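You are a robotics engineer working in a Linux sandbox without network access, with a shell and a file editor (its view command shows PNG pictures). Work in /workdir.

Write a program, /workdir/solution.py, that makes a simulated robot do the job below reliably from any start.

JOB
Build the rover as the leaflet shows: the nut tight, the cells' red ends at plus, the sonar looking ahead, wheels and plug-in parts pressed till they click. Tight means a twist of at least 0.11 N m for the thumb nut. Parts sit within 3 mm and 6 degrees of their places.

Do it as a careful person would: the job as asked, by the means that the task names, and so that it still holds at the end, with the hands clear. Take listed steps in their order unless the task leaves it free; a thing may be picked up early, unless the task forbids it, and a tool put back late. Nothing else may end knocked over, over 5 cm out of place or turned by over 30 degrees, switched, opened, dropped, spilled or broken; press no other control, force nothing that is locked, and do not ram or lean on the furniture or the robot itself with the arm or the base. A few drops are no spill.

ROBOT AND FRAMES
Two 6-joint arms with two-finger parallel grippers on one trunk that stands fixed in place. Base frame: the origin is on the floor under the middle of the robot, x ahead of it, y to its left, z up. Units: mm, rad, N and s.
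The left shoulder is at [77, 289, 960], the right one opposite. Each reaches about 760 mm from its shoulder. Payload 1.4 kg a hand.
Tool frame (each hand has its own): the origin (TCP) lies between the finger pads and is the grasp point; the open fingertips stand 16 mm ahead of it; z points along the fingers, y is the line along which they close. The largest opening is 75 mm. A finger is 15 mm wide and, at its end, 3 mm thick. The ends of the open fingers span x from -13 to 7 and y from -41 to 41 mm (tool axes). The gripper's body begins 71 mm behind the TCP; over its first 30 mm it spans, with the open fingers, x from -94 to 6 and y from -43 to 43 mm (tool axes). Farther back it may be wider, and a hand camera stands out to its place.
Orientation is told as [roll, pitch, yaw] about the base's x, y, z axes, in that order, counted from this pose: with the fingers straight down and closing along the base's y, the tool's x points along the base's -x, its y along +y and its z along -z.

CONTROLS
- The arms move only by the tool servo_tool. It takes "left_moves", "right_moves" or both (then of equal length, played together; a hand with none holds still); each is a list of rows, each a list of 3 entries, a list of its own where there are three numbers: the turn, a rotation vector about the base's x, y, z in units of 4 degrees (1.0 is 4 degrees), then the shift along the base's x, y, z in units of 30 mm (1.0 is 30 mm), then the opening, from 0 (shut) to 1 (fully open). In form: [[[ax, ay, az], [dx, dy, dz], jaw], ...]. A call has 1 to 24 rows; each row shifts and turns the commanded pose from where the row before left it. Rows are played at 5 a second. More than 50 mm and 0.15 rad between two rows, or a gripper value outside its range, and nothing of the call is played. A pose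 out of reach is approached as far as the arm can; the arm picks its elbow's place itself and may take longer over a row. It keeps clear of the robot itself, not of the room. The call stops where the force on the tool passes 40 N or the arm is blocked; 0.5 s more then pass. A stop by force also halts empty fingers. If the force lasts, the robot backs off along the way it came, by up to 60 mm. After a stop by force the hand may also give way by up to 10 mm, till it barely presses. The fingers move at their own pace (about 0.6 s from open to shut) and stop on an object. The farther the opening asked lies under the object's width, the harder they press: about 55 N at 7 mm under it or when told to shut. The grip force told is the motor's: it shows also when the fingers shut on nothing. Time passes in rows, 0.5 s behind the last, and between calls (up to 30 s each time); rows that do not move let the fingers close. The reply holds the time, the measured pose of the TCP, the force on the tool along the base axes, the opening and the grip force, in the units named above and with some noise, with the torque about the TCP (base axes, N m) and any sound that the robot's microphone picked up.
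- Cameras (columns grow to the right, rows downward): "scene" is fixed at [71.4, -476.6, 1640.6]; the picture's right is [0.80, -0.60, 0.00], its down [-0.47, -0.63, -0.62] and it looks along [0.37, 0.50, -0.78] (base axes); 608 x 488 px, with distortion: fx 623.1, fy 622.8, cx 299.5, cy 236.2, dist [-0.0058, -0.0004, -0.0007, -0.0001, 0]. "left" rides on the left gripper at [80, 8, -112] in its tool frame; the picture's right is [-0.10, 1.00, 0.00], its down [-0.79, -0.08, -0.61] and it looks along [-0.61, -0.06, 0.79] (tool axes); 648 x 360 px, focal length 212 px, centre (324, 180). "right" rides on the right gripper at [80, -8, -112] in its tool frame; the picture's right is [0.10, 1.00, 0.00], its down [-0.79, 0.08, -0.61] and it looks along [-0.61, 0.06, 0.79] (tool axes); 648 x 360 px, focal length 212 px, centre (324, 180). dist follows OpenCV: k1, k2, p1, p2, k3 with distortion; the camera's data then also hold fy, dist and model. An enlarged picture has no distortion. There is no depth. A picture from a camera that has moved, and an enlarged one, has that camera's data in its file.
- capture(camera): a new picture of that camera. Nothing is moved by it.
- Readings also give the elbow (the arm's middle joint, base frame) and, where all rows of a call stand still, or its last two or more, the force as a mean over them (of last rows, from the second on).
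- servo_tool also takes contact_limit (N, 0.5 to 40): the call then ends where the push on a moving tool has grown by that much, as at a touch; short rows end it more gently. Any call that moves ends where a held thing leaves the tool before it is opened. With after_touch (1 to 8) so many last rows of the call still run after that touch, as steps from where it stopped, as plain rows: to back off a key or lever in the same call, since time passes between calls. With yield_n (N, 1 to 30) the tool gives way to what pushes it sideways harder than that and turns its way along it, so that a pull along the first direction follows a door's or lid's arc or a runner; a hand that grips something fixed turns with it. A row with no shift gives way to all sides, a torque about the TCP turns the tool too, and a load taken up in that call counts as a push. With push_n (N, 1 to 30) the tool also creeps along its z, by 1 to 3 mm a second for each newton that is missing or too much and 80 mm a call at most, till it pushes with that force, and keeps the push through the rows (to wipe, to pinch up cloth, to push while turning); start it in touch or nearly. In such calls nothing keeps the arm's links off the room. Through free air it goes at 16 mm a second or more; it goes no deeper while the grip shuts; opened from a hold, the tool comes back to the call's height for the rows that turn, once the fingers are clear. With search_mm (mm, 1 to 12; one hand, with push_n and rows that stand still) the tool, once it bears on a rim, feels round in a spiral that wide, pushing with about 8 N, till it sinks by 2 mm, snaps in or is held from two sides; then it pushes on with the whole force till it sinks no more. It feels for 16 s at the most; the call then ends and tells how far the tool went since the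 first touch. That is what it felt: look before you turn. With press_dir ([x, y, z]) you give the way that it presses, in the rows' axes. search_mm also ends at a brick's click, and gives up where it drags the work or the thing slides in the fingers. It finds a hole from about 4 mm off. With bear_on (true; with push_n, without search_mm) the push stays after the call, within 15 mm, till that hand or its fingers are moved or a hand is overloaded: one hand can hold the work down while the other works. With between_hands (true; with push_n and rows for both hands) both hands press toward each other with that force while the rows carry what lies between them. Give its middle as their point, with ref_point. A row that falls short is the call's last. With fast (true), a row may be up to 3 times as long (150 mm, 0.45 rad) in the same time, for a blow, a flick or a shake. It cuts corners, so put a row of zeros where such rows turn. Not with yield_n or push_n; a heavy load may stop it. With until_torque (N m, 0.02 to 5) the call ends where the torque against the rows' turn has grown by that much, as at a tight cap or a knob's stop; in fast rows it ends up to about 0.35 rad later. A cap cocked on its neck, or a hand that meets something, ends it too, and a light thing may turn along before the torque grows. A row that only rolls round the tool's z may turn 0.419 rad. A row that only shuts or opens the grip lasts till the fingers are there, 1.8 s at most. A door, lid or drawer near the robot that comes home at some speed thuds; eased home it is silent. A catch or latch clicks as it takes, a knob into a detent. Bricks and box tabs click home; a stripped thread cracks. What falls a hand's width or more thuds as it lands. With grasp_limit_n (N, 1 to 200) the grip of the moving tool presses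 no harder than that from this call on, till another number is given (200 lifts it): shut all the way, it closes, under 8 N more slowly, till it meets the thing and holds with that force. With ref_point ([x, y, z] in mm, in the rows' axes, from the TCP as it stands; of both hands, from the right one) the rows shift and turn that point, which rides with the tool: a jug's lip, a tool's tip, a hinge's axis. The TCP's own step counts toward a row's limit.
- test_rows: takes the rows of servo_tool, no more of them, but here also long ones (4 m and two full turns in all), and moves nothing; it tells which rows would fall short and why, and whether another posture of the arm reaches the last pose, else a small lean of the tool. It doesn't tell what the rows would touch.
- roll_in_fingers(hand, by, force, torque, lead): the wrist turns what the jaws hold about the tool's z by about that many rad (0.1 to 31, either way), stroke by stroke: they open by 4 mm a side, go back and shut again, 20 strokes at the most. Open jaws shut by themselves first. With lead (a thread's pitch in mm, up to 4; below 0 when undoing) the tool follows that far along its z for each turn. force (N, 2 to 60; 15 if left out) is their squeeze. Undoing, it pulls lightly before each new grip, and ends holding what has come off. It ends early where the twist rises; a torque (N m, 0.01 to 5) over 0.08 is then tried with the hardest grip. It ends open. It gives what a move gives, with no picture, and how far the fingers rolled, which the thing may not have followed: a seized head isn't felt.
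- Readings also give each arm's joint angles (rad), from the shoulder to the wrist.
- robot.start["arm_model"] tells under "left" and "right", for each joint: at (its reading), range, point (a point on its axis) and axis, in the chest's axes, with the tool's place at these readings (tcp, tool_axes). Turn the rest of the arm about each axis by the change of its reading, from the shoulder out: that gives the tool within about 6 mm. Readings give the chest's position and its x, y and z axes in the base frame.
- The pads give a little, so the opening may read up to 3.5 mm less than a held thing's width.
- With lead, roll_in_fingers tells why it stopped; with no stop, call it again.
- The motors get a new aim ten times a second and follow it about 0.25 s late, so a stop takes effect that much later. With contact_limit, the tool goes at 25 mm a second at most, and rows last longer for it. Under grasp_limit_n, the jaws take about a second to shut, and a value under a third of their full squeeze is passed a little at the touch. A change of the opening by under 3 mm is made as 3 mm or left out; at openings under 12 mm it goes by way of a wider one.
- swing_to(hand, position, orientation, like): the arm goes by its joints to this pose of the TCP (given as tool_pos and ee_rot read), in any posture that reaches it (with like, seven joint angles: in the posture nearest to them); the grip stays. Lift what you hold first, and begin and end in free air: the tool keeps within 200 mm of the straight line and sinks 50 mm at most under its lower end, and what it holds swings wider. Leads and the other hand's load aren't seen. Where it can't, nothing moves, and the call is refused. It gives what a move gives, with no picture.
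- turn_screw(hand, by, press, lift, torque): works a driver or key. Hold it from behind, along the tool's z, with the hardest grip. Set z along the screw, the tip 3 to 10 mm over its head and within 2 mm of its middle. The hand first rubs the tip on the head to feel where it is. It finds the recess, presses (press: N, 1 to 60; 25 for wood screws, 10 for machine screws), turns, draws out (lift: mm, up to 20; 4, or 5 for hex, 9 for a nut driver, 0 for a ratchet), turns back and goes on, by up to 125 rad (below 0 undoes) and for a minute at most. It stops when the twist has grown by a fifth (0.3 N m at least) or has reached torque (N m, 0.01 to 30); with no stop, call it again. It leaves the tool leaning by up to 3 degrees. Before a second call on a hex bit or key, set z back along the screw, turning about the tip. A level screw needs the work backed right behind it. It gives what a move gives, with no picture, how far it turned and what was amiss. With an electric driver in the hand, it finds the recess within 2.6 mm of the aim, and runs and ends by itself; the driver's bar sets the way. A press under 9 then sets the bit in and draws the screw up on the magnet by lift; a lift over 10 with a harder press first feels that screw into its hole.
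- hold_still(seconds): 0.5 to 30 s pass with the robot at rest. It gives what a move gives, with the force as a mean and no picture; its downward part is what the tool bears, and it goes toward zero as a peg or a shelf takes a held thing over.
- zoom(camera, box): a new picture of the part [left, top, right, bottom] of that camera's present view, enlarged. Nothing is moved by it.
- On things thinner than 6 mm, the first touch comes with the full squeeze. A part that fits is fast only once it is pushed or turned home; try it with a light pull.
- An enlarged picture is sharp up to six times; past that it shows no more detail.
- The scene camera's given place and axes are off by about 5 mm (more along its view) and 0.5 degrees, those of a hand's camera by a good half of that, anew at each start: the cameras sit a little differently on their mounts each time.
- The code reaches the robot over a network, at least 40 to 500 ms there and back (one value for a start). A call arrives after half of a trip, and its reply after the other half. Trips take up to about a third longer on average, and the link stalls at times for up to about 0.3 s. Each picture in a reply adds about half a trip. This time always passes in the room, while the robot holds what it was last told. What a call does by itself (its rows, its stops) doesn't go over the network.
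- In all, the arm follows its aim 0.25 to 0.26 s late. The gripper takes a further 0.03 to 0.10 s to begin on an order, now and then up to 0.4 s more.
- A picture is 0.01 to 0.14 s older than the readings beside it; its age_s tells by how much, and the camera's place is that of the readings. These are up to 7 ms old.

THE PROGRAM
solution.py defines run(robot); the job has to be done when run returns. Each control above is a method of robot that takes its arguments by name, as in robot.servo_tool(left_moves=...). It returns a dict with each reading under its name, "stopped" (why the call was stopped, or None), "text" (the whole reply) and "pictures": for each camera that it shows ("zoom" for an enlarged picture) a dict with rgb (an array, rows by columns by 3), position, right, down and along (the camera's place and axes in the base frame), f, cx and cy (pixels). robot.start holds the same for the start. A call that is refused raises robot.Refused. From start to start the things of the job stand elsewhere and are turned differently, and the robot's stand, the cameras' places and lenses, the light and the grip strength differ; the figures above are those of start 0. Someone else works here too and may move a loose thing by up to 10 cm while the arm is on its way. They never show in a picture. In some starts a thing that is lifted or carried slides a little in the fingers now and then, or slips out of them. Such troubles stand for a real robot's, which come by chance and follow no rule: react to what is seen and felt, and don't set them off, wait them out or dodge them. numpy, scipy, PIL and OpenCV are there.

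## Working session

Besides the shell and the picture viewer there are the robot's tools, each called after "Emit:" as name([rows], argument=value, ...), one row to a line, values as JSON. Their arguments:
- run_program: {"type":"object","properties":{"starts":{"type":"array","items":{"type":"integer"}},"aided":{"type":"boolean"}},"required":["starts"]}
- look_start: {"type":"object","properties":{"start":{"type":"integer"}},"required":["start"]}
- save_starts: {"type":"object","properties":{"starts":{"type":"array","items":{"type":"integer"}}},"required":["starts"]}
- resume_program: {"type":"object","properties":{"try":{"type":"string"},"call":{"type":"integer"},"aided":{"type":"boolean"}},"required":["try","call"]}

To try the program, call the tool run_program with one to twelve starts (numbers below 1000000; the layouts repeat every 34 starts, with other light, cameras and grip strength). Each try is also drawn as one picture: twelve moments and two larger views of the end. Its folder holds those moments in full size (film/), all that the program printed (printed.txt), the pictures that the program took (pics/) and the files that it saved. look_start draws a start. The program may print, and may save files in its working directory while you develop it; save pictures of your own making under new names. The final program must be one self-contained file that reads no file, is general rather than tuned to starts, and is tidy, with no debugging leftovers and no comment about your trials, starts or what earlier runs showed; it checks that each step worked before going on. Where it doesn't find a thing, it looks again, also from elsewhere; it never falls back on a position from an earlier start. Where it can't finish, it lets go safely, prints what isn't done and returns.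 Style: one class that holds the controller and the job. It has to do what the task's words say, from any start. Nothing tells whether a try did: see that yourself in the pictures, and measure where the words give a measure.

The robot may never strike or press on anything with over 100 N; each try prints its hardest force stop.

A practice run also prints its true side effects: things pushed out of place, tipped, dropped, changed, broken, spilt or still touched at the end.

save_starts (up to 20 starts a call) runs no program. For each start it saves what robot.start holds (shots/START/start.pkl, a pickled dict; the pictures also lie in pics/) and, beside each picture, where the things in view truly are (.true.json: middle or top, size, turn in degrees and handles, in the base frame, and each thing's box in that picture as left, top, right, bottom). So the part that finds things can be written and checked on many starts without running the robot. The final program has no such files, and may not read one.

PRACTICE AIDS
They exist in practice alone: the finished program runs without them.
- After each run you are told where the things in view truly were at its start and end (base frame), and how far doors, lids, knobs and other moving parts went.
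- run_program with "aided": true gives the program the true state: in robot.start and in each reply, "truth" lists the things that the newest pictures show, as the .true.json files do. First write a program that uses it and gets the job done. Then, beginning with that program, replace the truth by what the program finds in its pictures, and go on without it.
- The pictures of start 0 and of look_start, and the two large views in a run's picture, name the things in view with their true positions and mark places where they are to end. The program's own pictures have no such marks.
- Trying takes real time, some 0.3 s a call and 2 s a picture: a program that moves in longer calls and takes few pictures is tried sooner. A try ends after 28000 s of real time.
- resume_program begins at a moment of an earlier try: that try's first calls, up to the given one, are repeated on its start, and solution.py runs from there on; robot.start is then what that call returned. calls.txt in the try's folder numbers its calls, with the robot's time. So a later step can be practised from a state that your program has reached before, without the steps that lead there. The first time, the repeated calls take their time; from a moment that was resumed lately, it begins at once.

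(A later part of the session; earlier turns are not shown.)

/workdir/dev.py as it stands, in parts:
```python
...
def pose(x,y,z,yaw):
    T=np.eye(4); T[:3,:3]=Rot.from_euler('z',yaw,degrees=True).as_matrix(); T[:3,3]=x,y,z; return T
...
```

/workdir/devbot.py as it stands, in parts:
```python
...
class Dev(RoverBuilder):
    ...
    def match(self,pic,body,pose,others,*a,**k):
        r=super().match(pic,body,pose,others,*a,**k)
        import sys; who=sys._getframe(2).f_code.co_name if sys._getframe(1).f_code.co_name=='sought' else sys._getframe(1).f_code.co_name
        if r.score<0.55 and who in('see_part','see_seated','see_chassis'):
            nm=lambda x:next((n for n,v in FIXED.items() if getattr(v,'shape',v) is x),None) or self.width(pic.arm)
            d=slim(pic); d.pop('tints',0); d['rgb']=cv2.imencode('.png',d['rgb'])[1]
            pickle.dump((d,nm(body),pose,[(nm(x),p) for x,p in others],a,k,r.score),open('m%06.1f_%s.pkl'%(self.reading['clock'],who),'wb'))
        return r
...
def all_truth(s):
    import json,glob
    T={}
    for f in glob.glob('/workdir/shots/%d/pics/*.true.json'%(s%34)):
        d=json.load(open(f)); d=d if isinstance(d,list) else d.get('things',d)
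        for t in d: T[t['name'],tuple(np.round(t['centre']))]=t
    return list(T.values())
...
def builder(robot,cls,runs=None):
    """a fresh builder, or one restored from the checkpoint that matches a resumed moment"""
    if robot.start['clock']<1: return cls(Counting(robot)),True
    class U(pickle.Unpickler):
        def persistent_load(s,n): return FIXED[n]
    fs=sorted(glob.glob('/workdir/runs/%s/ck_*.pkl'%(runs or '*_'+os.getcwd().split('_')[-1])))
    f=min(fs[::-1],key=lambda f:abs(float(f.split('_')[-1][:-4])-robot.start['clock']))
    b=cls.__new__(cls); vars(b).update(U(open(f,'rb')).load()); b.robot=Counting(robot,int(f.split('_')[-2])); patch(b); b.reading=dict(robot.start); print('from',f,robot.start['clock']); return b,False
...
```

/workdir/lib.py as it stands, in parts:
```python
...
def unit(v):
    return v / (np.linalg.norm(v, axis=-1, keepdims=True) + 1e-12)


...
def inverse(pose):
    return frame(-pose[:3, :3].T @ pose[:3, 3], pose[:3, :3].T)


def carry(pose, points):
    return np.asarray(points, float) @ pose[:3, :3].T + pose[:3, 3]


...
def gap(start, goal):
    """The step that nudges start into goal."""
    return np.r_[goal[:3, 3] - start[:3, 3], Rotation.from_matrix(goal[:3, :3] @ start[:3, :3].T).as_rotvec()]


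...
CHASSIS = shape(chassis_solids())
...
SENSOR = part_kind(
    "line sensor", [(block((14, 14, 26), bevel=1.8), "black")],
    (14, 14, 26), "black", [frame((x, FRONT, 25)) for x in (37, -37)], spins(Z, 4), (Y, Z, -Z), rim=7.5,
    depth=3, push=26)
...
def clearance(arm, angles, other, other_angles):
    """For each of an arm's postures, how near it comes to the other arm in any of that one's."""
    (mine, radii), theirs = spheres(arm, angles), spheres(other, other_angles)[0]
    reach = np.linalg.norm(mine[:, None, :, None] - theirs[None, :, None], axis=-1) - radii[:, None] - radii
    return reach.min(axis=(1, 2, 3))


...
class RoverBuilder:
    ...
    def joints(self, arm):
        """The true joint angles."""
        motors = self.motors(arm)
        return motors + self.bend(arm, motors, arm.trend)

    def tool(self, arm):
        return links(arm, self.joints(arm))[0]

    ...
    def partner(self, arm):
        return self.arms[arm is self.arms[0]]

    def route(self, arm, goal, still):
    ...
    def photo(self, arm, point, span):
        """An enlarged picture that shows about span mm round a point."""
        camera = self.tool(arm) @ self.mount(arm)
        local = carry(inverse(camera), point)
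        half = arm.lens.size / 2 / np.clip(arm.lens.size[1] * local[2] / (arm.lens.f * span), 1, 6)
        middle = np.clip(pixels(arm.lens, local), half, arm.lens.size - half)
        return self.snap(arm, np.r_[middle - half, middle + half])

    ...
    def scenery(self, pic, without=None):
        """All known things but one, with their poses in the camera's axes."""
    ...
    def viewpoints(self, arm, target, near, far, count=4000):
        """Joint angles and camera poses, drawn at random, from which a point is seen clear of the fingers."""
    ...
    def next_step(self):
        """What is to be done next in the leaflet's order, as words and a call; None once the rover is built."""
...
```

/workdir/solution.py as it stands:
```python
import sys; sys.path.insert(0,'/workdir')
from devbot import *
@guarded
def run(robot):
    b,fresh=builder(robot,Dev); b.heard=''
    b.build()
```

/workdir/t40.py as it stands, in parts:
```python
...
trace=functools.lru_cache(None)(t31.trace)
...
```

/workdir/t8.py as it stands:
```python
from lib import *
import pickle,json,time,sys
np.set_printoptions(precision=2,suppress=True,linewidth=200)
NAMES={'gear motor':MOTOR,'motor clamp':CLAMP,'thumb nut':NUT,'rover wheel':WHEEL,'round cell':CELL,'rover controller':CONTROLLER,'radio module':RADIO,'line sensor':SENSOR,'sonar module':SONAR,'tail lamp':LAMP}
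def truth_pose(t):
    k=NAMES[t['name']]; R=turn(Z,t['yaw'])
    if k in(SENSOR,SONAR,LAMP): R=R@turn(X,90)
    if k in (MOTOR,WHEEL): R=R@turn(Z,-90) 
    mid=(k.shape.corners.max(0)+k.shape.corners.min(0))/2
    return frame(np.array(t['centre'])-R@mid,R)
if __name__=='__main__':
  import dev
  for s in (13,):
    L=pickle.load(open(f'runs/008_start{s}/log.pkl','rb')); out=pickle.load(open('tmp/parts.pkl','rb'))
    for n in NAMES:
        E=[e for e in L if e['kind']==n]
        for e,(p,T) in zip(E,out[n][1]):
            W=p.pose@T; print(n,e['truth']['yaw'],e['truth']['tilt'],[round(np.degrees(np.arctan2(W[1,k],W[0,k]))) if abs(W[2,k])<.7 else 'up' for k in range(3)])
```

```bash
cd /workdir && cat > sq.sh <<'E'
#!/bin/bash
# sq.sh RUN from to : condensed log
grep -v ' trim ' runs/$1/log.txt | grep -v -E " (${4:-load|miss|part|clue|force|grip|twist}) " | awk -v a=$2 -v b=$3 '{ t=($1=="CK")?$3:$1; if (t+0>=a && t+0<=b) print }' | cut -c1-150 | awk '/ bear /{ if (p) {last=$0; next}; p=1; print; next} {if (last) print last; last=""; p=0; print}'
E
chmod +x sq.sh; ./sq.sh 077_start131 1280 1557; grep -v trim runs/077_start131/log.txt | awk '{ t=($1=="CK")?$3:$1; if (t+0>=1330 && t+0<=1425) print }' | cut -c1-140; grep -v trim runs/077_start131/log.txt | awk '{ t=($1=="CK")?$3:$1; if (t+0>=1812 && t+0<=1856) print }' | cut -c1-140; ls runs/077_start131/*ends.png
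```

```text
1297.0 bear 12 12 [9]
1303.4 bear 20 20 [16]
1306.5 heard snap
1306.5 bear 24 24 [16]
1306.5 SWAY 24
CK 819 1312 mount the line sensor
1315.1 ends [34.5  0. ]
1315.1 plan line sensor right [ 323. -393.] [48. 42.] 14.0
1356.7 plan line sensor right SEAT [6. 6.] 14.0
1380.6 slid 0.7 [ -0.2   0.4  -2.7 -12.7  -0.1   0.5] (np.float64(0.8), np.float64(0.08))
1400.0 bear 13 13 [11]
1415.9 bear 28 28 [25]
1421.0 inspect line sensor 0.77 281 [ 0.   0.3  1.2  0.4 -0.4 -1. ] loose [0.3 0.4 1.8] d 185
CK 890 1421 press the line sensor home
1425.9 inspect line sensor 0.88 278 [ 0.   0.1  1.5  0.4  0.6 -1.6] loose [-0.8  0.9  0. ] d 226
1439.3 bear 13 13 [11]
1467.5 bear 38 33 [29]
1471.3 inspect line sensor 0.70 285 [ 0.  -0.   1.6  0.2 -0.1 -0.4] loose [0.5 0.  2.6] d 203
1471.3 setback the line sensor needs a harder push
1471.3 recover
CK 915 1476 bring the chassis within reach
1476.5 station [ 370. -110.] -89.99999999999957 []
CK 927 1493 press the line sensor home
1504.0 inspect line sensor 0.79 290 [ 0.   0.1  1.   0.1  0.1 -0.7] loose [0.3 0.  0.6] d 228
1526.5 bear 13 13 [11]
1553.0 bear 41 41 [35]
1556.7 inspect line sensor 0.85 299 [-0.1  0.1  0.5 -0.2 -0.  -0.3] loose [-0.6 -0.1 -0.4] d 204
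1556.7 setback the line sensor does not go home
1556.7 recover
1333.9 grip 14.0 13.1 [ 0.6  0.   0.   0.  -0.6  0. ]
1333.9 load line sensor 0.60 271 [-0.4  0.1 -0.3  0.2 -0.9  0.2]
1336.6 load line sensor 0.68 275 [ 0.2  0.1  0.1 -0.3  1.  -0.1]
1346.5 load line sensor 0.76 274 [ 0.1 -0.   0.  -0.2  0.4  0. ]
1356.7 part line sensor 0.66 302 [ 0.3 -2.   0.2 -0.2 -0.4  0.7]
1356.7 plan line sensor right SEAT [6. 6.] 14.0
1364.6 part line sensor 0.91 362 [-0.5  1.3 -0.2  0.1 -0.1  0.1]
1368.2 part line sensor 0.90 363 [-0.1 -0.1  0.   0.1  0.   0.1]
1370.3 grip 14.0 13.3 [-0.2  0.   0.7  0.  -0.3  0. ]
1370.3 load line sensor 0.71 316 [ 0.   0.   0.  -0.   0.2 -0.3]
1372.6 load line sensor 0.77 310 [-0.   0.  -0.   0.  -0.  -0.1]
1378.8 load line sensor 0.72 312 [ 0.   0.2  0.   0.4 -0.  -0.4]
1378.8 miss [-2.7 -3.9 18.1  0.4  0.2  0.8]
1380.6 slid 0.7 [ -0.2   0.4  -2.7 -12.7  -0.1   0.5] (np.float64(0.8), np.float64(0.08))
1380.6 load line sensor 0.56 286 [ 0.1 -0.   0.   0.1 -0.1  0.1]
1380.6 miss [ 2.2 -0.4  1.4 -0.8 -0.1 -0.7]
1383.0 load line sensor 0.59 306 [ 0.1  0.2  0.   0.3  0.1 -0.3]
1383.0 miss [-1.   1.3  0.7 -0.4  0.3  0.2]
1385.4 load line sensor 0.59 288 [ 0.1 -0.   0.1  0.1  0.   0.2]
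1385.4 miss [-0.8  1.2  0.7 -0.7  0.4 -0.7]
1387.7 load line sensor 0.57 287 [ 0.1 -0.1  0.1  0.3  0.1  0.3]
1387.7 miss [ 0.1  0.6  1.  -0.8  0.1 -0.5]
1393.5 load line sensor 0.60 254 [0.2 0.  0.1 0.1 0.6 0.3]
1393.5 miss [ 0.1  0.4 -6.2 -2.6 -1.7 -1.5]
1393.5 force [-0.2 -1.4  1.1] [ 358.58 -125.09]
1400.0 bear 13 13 [11]
1403.3 bear 17 17 [14]
1406.5 bear 21 21 [18]
1409.8 bear 25 25 [21]
1412.8 bear 28 28 [24]
1415.9 bear 28 28 [25]
1421.0 inspect line sensor 0.77 281 [ 0.   0.3  1.2  0.4 -0.4 -1. ] loose [0.3 0.4 1.8] d 185
CK 890 1421 press the line sensor home
1812.0 part line sensor 0.80 267 [-1.3  0.3  0.1  0.1 -0.3  0. ]
1812.0 plan line sensor left SEAT [6. 6.] 14.0
1818.6 part line sensor 0.90 357 [-1.3 -1.5 -0.1 -0.1  0.1 -0.1]
1823.7 part line sensor 0.73 357 [-0.4  0.2  0.3  0.2  0.2 -0. ]
1827.6 grip 14.0 13.1 [ 1.   0.  -1.5 -0.   0.1 -0. ]
1827.6 load line sensor 0.65 315 [-0.6 -0.5 -0.4 -0.6  0.3  0.1]
1830.3 load line sensor 0.69 314 [-0.1 -0.  -0.   0.1 -0.1  0.1]
1835.7 load line sensor 0.71 255 [ 0.   0.  -0.   0.4 -0.1 -0.1]
1835.7 miss [-1.2 -1.2 17.9 -0.2  0.3  0.5]
1837.4 load line sensor 0.53 241 [-0.   0.   0.   0.3 -0.  -0.1]
1837.4 miss [-1.1 -0.7  4.7  0.1  0.1  0.4]
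1839.9 load line sensor 0.57 240 [ 0.   0.   0.   0.4 -0.  -0.1]
1839.9 miss [ 0.3  0.1  2.8  0.2 -0.2  0.2]
1842.4 load line sensor 0.49 240 [ 0.   0.   0.   0.5  0.  -0.1]
1842.4 miss [ 0.5  0.4  0.7  0.2 -0.3  0.2]
1848.3 load line sensor 0.67 210 [ 0.2  0.1  0.1  0.4  0.8 -0.1]
1848.3 miss [ 0.   0.1 -6.8  0.2  1.6  0.3]
1848.3 force [-0.8  0.3  3.4] [ 365.27 -117.14]
1854.6 bear 13 13 [12]
runs/077_start131/v071_ends.png
runs/077_start131/v075_ends.png
runs/077_start131/v080_ends.png
runs/077_start131/v097_ends.png
runs/077_start131/v102_ends.png
runs/077_start131/v124_ends.png
runs/077_start131/v139_ends.png
runs/077_start131/v146_ends.png
```

```bash
cd /workdir && R=runs/077_start131; python3 mont.py tmp/m.png 3 420 $R/v1421_inspect.jpg $R/v1425_inspect.jpg $R/v1471_inspect.jpg $R/v1504_inspect.jpg $R/v1556_inspect.jpg $R/v1889_inspect.jpg $R/v1948_inspect.jpg $R/v1974_inspect.jpg $R/v2025_inspect.jpg $R/v080_ends.png $R/v097_ends.png $R/v102_ends.png; python3 tr.py 077_start131 1393 1418 r;  python3 tr.py 077_start131 1522 1554 r; python3 tr.py 077_start131 1678 1707 r; sed -n 1,149p src/c_models.py | grep -n -i -B1 -A3 sensor
```

```text
1393.5 r [253.5 -85. 767.3] [-0. 0. -0.] lead [-3 16 8 -19 17 5] F [0 -1 1] w 12.9
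1395.4 r [253.7 -85. 767.5] [1.9 -2.5 1.2] lead [10 -15 11 -19 -15 -8] F [0 1 0] w 12.9
1396.6 r [253.4 -84.7 766.6] [1.8 -2.6 1.5] lead [6 -4 15 -39 0 -6] F [1 1 2] w 12.9
1400.0 r [253.7 -83.4 765.2] [2.3 -2.6 1.4] lead [3 39 17 -68 34 0] F [-1 -2 11] w 12.9
1403.3 r [253. -84.2 764.4] [2.1 -2.6 1.3] lead [1 49 21 -92 48 -3] F [0 0 14] w 12.9
1406.5 r [253.6 -84.3 763.3] [2.2 -2.7 1.2] lead [3 60 25 -110 60 -3] F [-2 -2 18] w 12.9
1409.8 r [253. -83.6 763.3] [2.2 -2.9 1.2] lead [-1 72 31 -134 73 -7] F [0 -2 21] w 12.9
1412.8 r [253.4 -83.2 762.6] [2.3 -3. 1.1] lead [-1 79 35 -148 83 -9] F [-1 -2 24] w 12.9
1415.9 r [254.2 -84.2 762.5] [2.2 -2.9 1.1] lead [3 79 34 -148 83 -5] F [0 0 25] w 12.9
1417.8 r [254.4 -85.3 766.4] [1.8 -2.9 1.3] lead [0 7 7 -21 4 2] F [0 1 6] w 12.9
1522.0 r [259.7 -82.6 783.8] [0. -0. 0.] lead [-2 38 5 5 -10 9] F [0 -1 6] w 6.0
1523.2 r [260.5 -81.6 783.5] [-0.1 -0.2 -0. ] lead [-4 48 15 -25 -11 1] F [0 -1 9] w 6.0
1526.5 r [265.3 -79.8 782. ] [0.2 -1.5 0.2] lead [1 42 19 -86 2 -13] F [0 0 11] w 5.8
1529.7 r [265.2 -79.6 781.3] [0.2 -1.5 0.3] lead [-1 52 25 -115 1 -18] F [-1 0 15] w 5.8
1532.9 r [264.9 -80.5 780.5] [-0.1 -1.5 0.3] lead [-1 63 29 -146 -1 -23] F [1 1 18] w 5.6
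1536.1 r [265.5 -80.7 779.9] [0.1 -1.6 0.2] lead [1 76 33 -174 -5 -26] F [-1 0 21] w 5.4
1539.2 r [265.7 -80.5 779.1] [-0. -1.8 0.3] lead [-1 87 39 -203 -5 -31] F [0 -1 24] w 5.4
1542.4 r [265.8 -80.8 778.6] [-0.1 -1.8 0.2] lead [0 99 44 -233 -7 -38] F [0 0 28] w 5.4
1546.0 r [266. -80.2 778.3] [-0. -2.1 0.3] lead [-2 112 48 -260 -9 -44] F [-1 0 31] w 5.3
1549.6 r [265.9 -82. 775.5] [-0.4 -2. 0.1] lead [0 118 50 -286 -9 -50] F [-2 0 34] w 5.3
1553.0 r [265.1 -82.1 775.7] [-0.3 -2.1 0.2] lead [-2 122 45 -283 -9 -50] F [-2 -1 35] w 5.3
1678.9 r [259. -150.9 767.5] [-0. -0. -0.] lead [-3 16 2 2 7 2] F [-1 1 2] w 12.9
1681.1 r [259.6 -151.7 767.5] [0.8 -1.3 -0.3] lead [5 -17 15 -27 -7 11] F [1 1 0] w 12.9
1682.2 r [259.2 -150.6 767. ] [0.9 -1.5 -0.4] lead [1 -7 19 -35 3 5] F [1 2 3] w 12.9
1685.6 r [258.2 -150.4 765.3] [1.1 -1.3 -0.4] lead [1 29 17 -38 30 0] F [-1 -1 11] w 12.9
1688.8 r [258.3 -150.3 764.5] [1.3 -1.2 -0.5] lead [3 37 23 -48 38 -1] F [0 1 14] w 12.9
1692.1 r [258. -150.3 764.2] [1.2 -1.3 -0.7] lead [1 47 27 -59 51 -6] F [-1 1 17] w 12.9
1695.5 r [257.9 -150.3 763.8] [1.3 -1.4 -0.9] lead [1 57 32 -69 61 -10] F [-1 -1 20] w 12.9
1698.7 r [257.8 -149.3 763.5] [1.5 -1.4 -0.7] lead [-1 66 38 -80 70 -8] F [0 1 24] w 12.9
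1701.9 r [257.7 -149.2 763. ] [1.5 -1.4 -0.9] lead [-1 74 45 -92 81 -12] F [-1 0 26] w 12.9
1705.0 r [257.8 -150. 761.8] [1.4 -1.3 -0.8] lead [1 72 44 -92 83 -8] F [-1 0 26] w 12.9
1707.0 r [258.5 -151.8 765. ] [0.8 -1.4 -0.8] lead [2 7 7 -21 7 2] F [-1 0 6] w 12.9
94-    (18, 24, 16), "purple", [frame((31, MIDDLE, 20))], spins(Z, 2), (Z, Y, X, -Z), rim=5, grips=(0, 1), push=24)
95:SENSOR = part_kind(
96:    "line sensor", [(block((14, 14, 26), bevel=1.8), "black")],
97-    (14, 14, 26), "black", [frame((x, FRONT, 25)) for x in (37, -37)], spins(Z, 4), (Y, Z, -Z), rim=7.5,
98-    depth=3, push=26)
99-LAMP = part_kind(
--
112-    table_grips=(0, 2), depth=1, push=26, likeness=0.43)
113:LEAFLET_ORDER = (MOTOR, CLAMP, NUT, WHEEL, CELL, CONTROLLER, RADIO, SENSOR, LAMP, SONAR)
114:SEARCH_ORDER = (CELL, WHEEL, MOTOR, CLAMP, CONTROLLER, RADIO, NUT, LAMP, SONAR, SENSOR)
115-
116-# ---------------------------------------------------------------- the hand
117-
```

View /workdir/tmp/m.png

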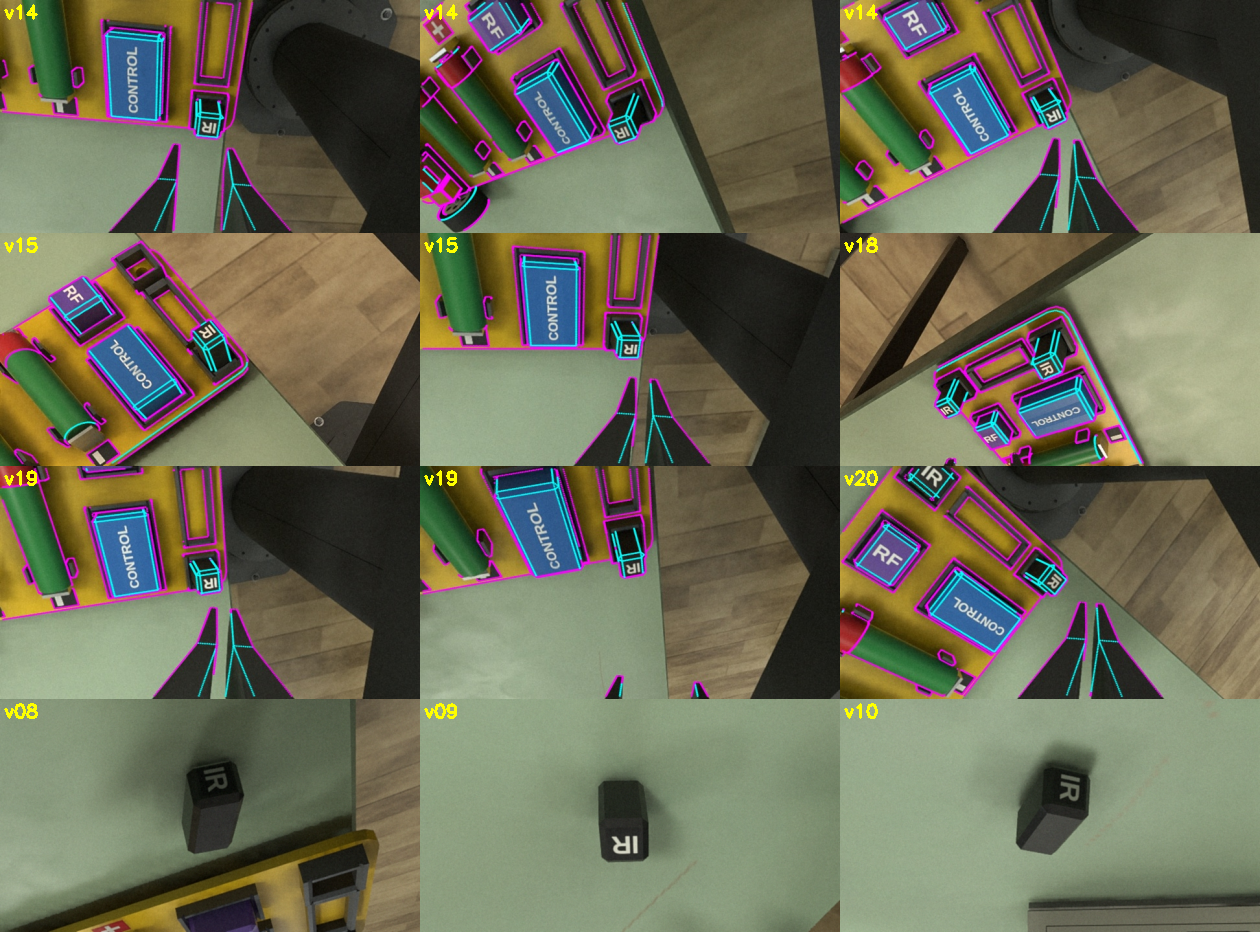

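```bash
cd /workdir && cat > t84.py <<'E'
from t40 import *
rows=[]
for run in sorted(os.path.basename(r) for r in glob.glob('runs/07[01267]_*')+glob.glob('runs/069_*')):
    try: T=trace(run)
    except Exception: continue
    ts=np.array([r[0] for r in T]); n=int(run.split('start')[1])
    tr=all_truth(n); prop=[t['centre'][0] for t in tr if 'propeller' in t['name']]; edge=min(prop)-65 if prop else np.nan
    step=None; seq=[]
    L=[l.split() for l in open('runs/%s/log.txt'%run)]
    def flush():
        if seq and step and 'sensor' in step:
            t,peak,end,read,snap=seq[-1]; r=T[np.abs(ts-seq[0][0]).argmin()]; C=r[1].astype(float)
            side=min(r[2],key=lambda s:r[2][s][0][2,3]); tool=r[2][side][0].astype(float); loc=inverse(C)@tool
            p=carry(loc,TIP); corner=carry(C,(np.sign(p[0])*50,-125,0))
            rows.append((run,t,step.split()[0],side,int(np.sign(p[0])),corner[0]-edge,peak,read,snap,np.degrees(np.arccos(-tool[2,2])),np.degrees(np.arctan2(loc[1,0],loc[0,0])),np.degrees(np.arctan2(C[1,0],C[0,0]))))
        seq.clear()
    snap=False
    for l in L:
        if l[0]=='CK': flush(); step=' '.join(l[3:]); snap=False
        elif len(l)>2 and l[1]=='heard' and 'snap' in ' '.join(l): snap=True
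        elif len(l)>2 and l[1]=='bear': seq.append((float(l[0]),int(l[2]),int(l[3]),int(l[4].strip('[],')),snap))
    flush()
pickle.dump(rows,open('tmp/rows.pkl','wb'))
for r in rows:
    if not r[8]: print('%s %.0f %s %s seat %d edge %.0f peak %d read %d snap %s tilt %.0f spin %.0f head %.0f'%r)
ok=[r for r in rows if r[2]=='mount']
print(len(ok))
for lo,hi in((-99,-5),(-5,0),(0,5),(5,10),(10,20),(20,40),(40,999)):
    s=[r for r in ok if lo<=r[5]<hi]
    if s: print(lo,hi,len(s),'snap %.2f'%np.mean([r[8] for r in s]),'peak %.1f'%np.mean([r[6] for r in s]))
for k in(1,-1):
    s=[r for r in ok if r[4]==k]; print(k,len(s),'snap %.2f'%np.mean([r[8] for r in s]),'peak %.1f'%np.mean([r[6] for r in s]))
E
OMP_NUM_THREADS=1 python3 t84.py
```

```text
069_start10 1713 mount left seat 1 edge nan peak 43 read 38 snap False tilt 6 spin 180 head -89
069_start26 2034 mount right seat 1 edge 267 peak 32 read 25 snap False tilt 8 spin 90 head 72
069_start26 2120 press right seat 1 edge 266 peak 34 read 20 snap False tilt 29 spin 90 head 72
069_start26 2254 mount right seat 1 edge 265 peak 33 read 25 snap False tilt 7 spin 89 head 74
069_start26 2344 press right seat 1 edge 264 peak 34 read 17 snap False tilt 28 spin 77 head 73
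070_start37 1713 mount left seat 1 edge 251 peak 27 read 14 snap False tilt 12 spin -180 head 90
070_start52 1458 mount right seat 1 edge -13 peak 23 read 19 snap False tilt 9 spin -0 head -88
070_start52 1530 press right seat 1 edge -14 peak 38 read 30 snap False tilt 15 spin -42 head -88
070_start52 1586 press right seat 1 edge -14 peak 41 read 28 snap False tilt 15 spin -42 head -87
070_start52 1782 mount right seat -1 edge -19 peak 17 read 16 snap False tilt 9 spin -0 head -88
077_start131 1416 mount right seat -1 edge -5 peak 28 read 25 snap False tilt 5 spin -0 head -92
077_start131 1468 press right seat -1 edge -5 peak 38 read 29 snap False tilt 15 spin -27 head -92
077_start131 1553 press right seat -1 edge 2 peak 41 read 35 snap False tilt 14 spin 1 head -91
077_start131 1879 mount left seat -1 edge 2 peak 34 read 27 snap False tilt 5 spin 180 head -92
077_start131 1945 press right seat -1 edge 3 peak 38 read 28 snap False tilt 15 spin -8 head -92
077_start131 2022 press right seat -1 edge 3 peak 41 read 20 snap False tilt 30 spin -45 head -92
133
-99 -5 25 snap 0.92 peak 23.2
-5 0 7 snap 0.86 peak 22.0
0 5 6 snap 0.83 peak 24.7
5 10 3 snap 1.00 peak 25.0
10 20 9 snap 1.00 peak 22.8
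20 40 7 snap 1.00 peak 20.4
40 999 26 snap 0.88 peak 24.7
1 67 snap 0.93 peak 24.5
-1 66 snap 0.95 peak 22.8
```

```bash
cd /workdir && cat > x_tip.py <<'E'
import sys; sys.path.insert(0,'/workdir')
from devbot import *
import dev
class X(Dev):
    watch=None
    def look(self,tag):
        o=self.watch; pic=self.photo(o,self.point,110)
        r=self.match(pic,CHASSIS,self.chassis,self.scenery(pic,CHASSIS),3,3,seek=6)
        p=[p for p in self.parts if p.kind is SENSOR and p.seat is not None][0]
        g=gap(self.chassis,r.pose); self.chassis,old=r.pose,self.chassis
        s=self.match(pic,SENSOR.shape,r.pose@p.seat,self.scenery(pic,p),2,4,seek=4); self.chassis=old
        h=gap(p.seat,inverse(r.pose)@s.pose)
        print(tag,'chassis %.2f'%r.score,g[:3].round(1),np.degrees(g[3:]).round(1),'sensor %.2f'%s.score,h[:3].round(1),np.degrees(h[3:]).round(1),self.heard)
        cv2.imwrite('x_%s.png'%tag,pic.rgb[...,::-1].astype(np.uint8))
    def press(self,arm,point,kind,most):
        o=self.partner(arm); self.watch=o; self.point=point-12*Z
        ang,cams=self.viewpoints(o,self.point,170,300,20000)
        ways=unit(cams[:,:3,3]-self.point); cl=clearance(o,ang,arm,self.joints(arm)[None])
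        m=np.where(cl>45,ways@unit(np.array([-0.1,1,0.1])),-9); print(m.max(),ways[m.argmax()])
        self.route(o,ang[m.argmax()],3); self.look('before'); self.k=0
        super().press(arm,point,kind,most)
    def bear(self,pushes,a,b):
        r=super().bear(pushes,a,b); self.k+=1; self.look('p%d_%d'%(self.k,b)); return r
@guarded
def run(robot):
    b,fresh=builder(robot,X,'077_start131'); b.heard=''
    words,call=b.next_step(); print(words)
    try: call()
    except Setback as e: print(e)
E
cp x_tip.py solution.py; ls runs/077_start131/ck_927*; sed -n 925,929p runs/077_start131/calls.txt | cut -c1-100
```

```text
runs/077_start131/ck_927_1492.8.pkl
925 1491.0 s servo_tool
926 1492.8 s servo_tool
927 1492.8 s zoom
928 1493.9 s swing_to
929 1498.9 s servo_tool
```

Emit:
resume_program(try="077_start131", call=927)

```text
start 131: the program ran to its end; ended at 1523 s after 16 calls; force stops 0; side effects: liner eye left is still touched; picture: runs/078_start131/film.png
truly, at the start (base frame, mm): rover chassis middle [369.0, -121.0, 766.0], turned -95.0 degrees; gear motor middle [461.0, -12.0, 750.0], turned -109.0 degrees; gear motor middle [340.0, -223.0, 750.0], turned -90.0 degrees; motor clamp middle [380.0, 4.0, 746.0], turned -31.0 degrees; rover wheel middle [481.0, 266.0, 768.0], turned 173.0 degrees; round cell middle [434.0, 231.0, 755.0], turned -97.0 degrees; line sensor middle [282.0, -214.0, 747.0], turned 103.0 degrees; rover wheel middle [471.0, 186.0, 768.0], turned 173.0 degrees; round cell middle [395.0, 236.0, 755.0], turned -97.0 degrees; line sensor middle [518.0, -251.0, 747.0], turned 126.0 degrees; thumb nut middle [516.0, 11.0, 747.0], turned 153.0 degrees; rover controller middle [559.0, -186.0, 748.0],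 turned -67.0 degrees; radio module middle [541.0, -48.0, 748.0], turned -16.0 degrees; sonar module middle [409.0, -408.0, 750.0], turned -117.0 degrees; tail lamp middle [396.0, -240.0, 748.0], turned 167.0 degrees; wheel rest middle [441.0, 230.0, 747.0], turned -97.0 degrees
truly, at the end (base frame, mm): rover chassis middle [366.0, -124.0, 766.0], turned -91.0 degrees; gear motor middle [434.0, -162.0, 762.0], turned 91.0 degrees; gear motor middle [436.0, -90.0, 762.0], turned -29.0 degrees; motor clamp middle [436.0, -126.0, 774.0], turned 88.0 degrees; rover wheel middle [434.0, -186.0, 762.0], turned 179.0 degrees; round cell middle [386.0, -124.0, 761.0], turned -91.0 degrees; line sensor middle [260.0, -85.0, 766.0], turned -2.0 degrees; rover wheel middle [437.0, -66.0, 762.0], turned -2.0 degrees; round cell middle [344.0, -123.0, 762.0], turned -91.0 degrees; line sensor middle [518.0, -251.0, 747.0], turned 126.0 degrees; thumb nut middle [436.0, -126.0, 788.0], turned 79.0 degrees; rover controller middle [301.0, -102.0, 760.0], turned -91.0 degrees; radio module middle [300.0, -153.0, 760.0], turned 89.0 degrees; sonar module middle [409.0, -408.0, 750.0], turned -117.0 degrees; tail lamp middle [350.0, -325.0, 748.0], turned -91.0 degrees; small propeller middle [305.0, 545.0, 746.0], turned -86.0 degrees
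from /workdir/runs/077_start131/ck_927_1492.8.pkl 1492.8
press the line sensor home
-9.0 [0.35 0.57 0.75]
the arm would come too near the robot itself
```

```bash
cd /workdir; ls; wc -l src/*.py; cat make.py
```

```text
__pycache__
at.py
build.py
calib.py
chk.py
crop.py
dev.py
devbot.py
ed.py
final.py
final_074.py
harness.py
head.txt
kin.py
lg.sh
lib.py
make.py
mock.py
mon.sh
mont.py
pics
plot.py
pm.py
probe.py
runs
shots
sol_full.py
solution.py
sq.sh
src
src_065
src_069
src_070
src_071
src_072
src_074
src_076
start0
t1.py
t10.py
t11.py
t12.py
t13.py
t14.out
t14.py
t15.py
t16.py
t17.py
t18.py
t19.py
t2.py
t20.py
t21.py
t22.py
t23.py
t24.py
t25.py
t26.py
t27.py
t28.py
t29.py
t3.py
t30.py
t31.py
t32.py
t33.py
t34.py
t35.py
t4.py
t40.py
t41.py
t42.py
t43.py
t44.py
t45.py
t46.py
t47.py
t48.py
t49.py
t5.py
t50.py
t51.py
t52.py
t53.py
t6.py
t60.py
t61.py
t62.py
t63.py
t64.py
t65.py
t66.py
t67.py
t68.py
t7.py
t70.py
t71.py
t72.py
t73.py
t74.py
t75.py
t76.py
t77.py
t78.py
t79.py
t8.py
t80.py
t81.py
t82.py
t83.py
t84.py
t9.py
tmp
tr.py
x_tip.py
x_wheel.py
    68 src/a_geom.py
    78 src/b_shapes.py
   149 src/c_models.py
   178 src/d_vision.py
    53 src/d_wtints.py
   239 src/e_arm.py
   409 src/f_motion.py
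   197 src/g_see.py
   215 src/g_survey.py
   138 src/h_plan.py
   123 src/h_station.py
   353 src/i_handle.py
   245 src/j_steps.py
   160 src/k_job.py
  2605 total
"""writes the tidy single file (default final.py) from src/"""
import ast,glob,re,sys
src=''.join(open(f).read() for f in sorted(glob.glob('/workdir/src/*.py')))
lines=src.split('\n'); drop=set()
for n in ast.walk(ast.parse(src)):
    tell=isinstance(n,ast.Expr) and isinstance(n.value,ast.Call) and getattr(n.value.func,'attr','')=='tell'
    facts=isinstance(n,ast.Assign) and getattr(n.targets[0],'attr','')=='facts'
    if tell or facts: drop|=set(range(n.lineno-1,n.end_lineno))
    if isinstance(n,ast.FunctionDef) and n.name=='tell': drop|=set(range(n.lineno-2,n.end_lineno))
src=open('/workdir/head.txt').read()+'\n'.join(l for k,l in enumerate(lines) if k not in drop).rstrip('\n')+'\n\n\ndef run(robot):\n    RoverBuilder(robot).build()\n'
ast.parse(src); open(sys.argv[1] if len(sys.argv)>1 else '/workdir/final.py','w').write(src)
```

```bash
cd /workdir; ls runs | tail -30; for s in 129 130 134 131; do echo == $s; cat runs/077_start$s/printed.txt | head -30 | cut -c1-200; done; cat sq.sh
```

```text
074_start110
074_start111
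074_start112
074_start113
075_start107
076_start114
076_start115
076_start116
076_start117
076_start118
076_start119
076_start120
076_start121
076_start122
076_start123
076_start124
076_start125
077_start118
077_start126
077_start127
077_start128
077_start129
077_start130
077_start131
077_start132
077_start133
077_start134
077_start135
077_start136
078_start131
== 129
Setback (mount the cell): stopped in row 7 (right hand): the held thing left the tool; the commanded pose is now the measured one.
Setback (mount the cell): the cell slipped out of the fingers.
Setback (mount the cell): the cell cannot be taken as it was seen to lie.
Setback (mount the cell): the cell has been moved.
Setback (mount the cell): stopped in row 13 (left hand): the held thing left the tool; the commanded pose is now the measured one.
Setback (bring the chassis within reach): the cell slipped out of the fingers.
Setback (mount the sonar): stopped in row 24 (right hand): the held thing left the tool; the commanded pose is now the measured one.
Setback (mount the sonar): the sonar slipped out of the fingers.
Setback (mount the sonar): the sonar is not where it was.
Setback (mount the sonar): stopped in row 1 (right hand): the force on the tool passed its limit at 40 N (the readings are from after the stop); the commanded pose is now the measured one.
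The rover is built.
== 130
Setback (find the parts): the arm did not get where it was sent.
Setback (mount the tail lamp): the tail lamp has been moved.
The rover is built.
== 134
Setback (bring the chassis within reach): the tail lamp has been moved.
Setback (bring the chassis within reach): the tail lamp has been moved.
Setback (bring the chassis within reach): the tail lamp is not where it was.
The rover is built.
== 131
Setback (press the line sensor home): the line sensor needs a harder push.
Setback (press the line sensor home): the line sensor does not go home.
Setback (press the line sensor home): the line sensor needs a harder push.
Setback (press the line sensor home): the line sensor does not go home.
Setback (bring the chassis within reach): the chassis is not where it was.
The rover is built.
#!/bin/bash
# sq.sh RUN from to : condensed log
grep -v ' trim ' runs/$1/log.txt | grep -v -E " (${4:-load|miss|part|clue|force|grip|twist}) " | awk -v a=$2 -v b=$3 '{ t=($1=="CK")?$3:$1; if (t+0>=a && t+0<=b) print }' | cut -c1-150 | awk '/ bear /{ if (p) {last=$0; next}; p=1; print; next} {if (last) print last; last=""; p=0; print}'
```

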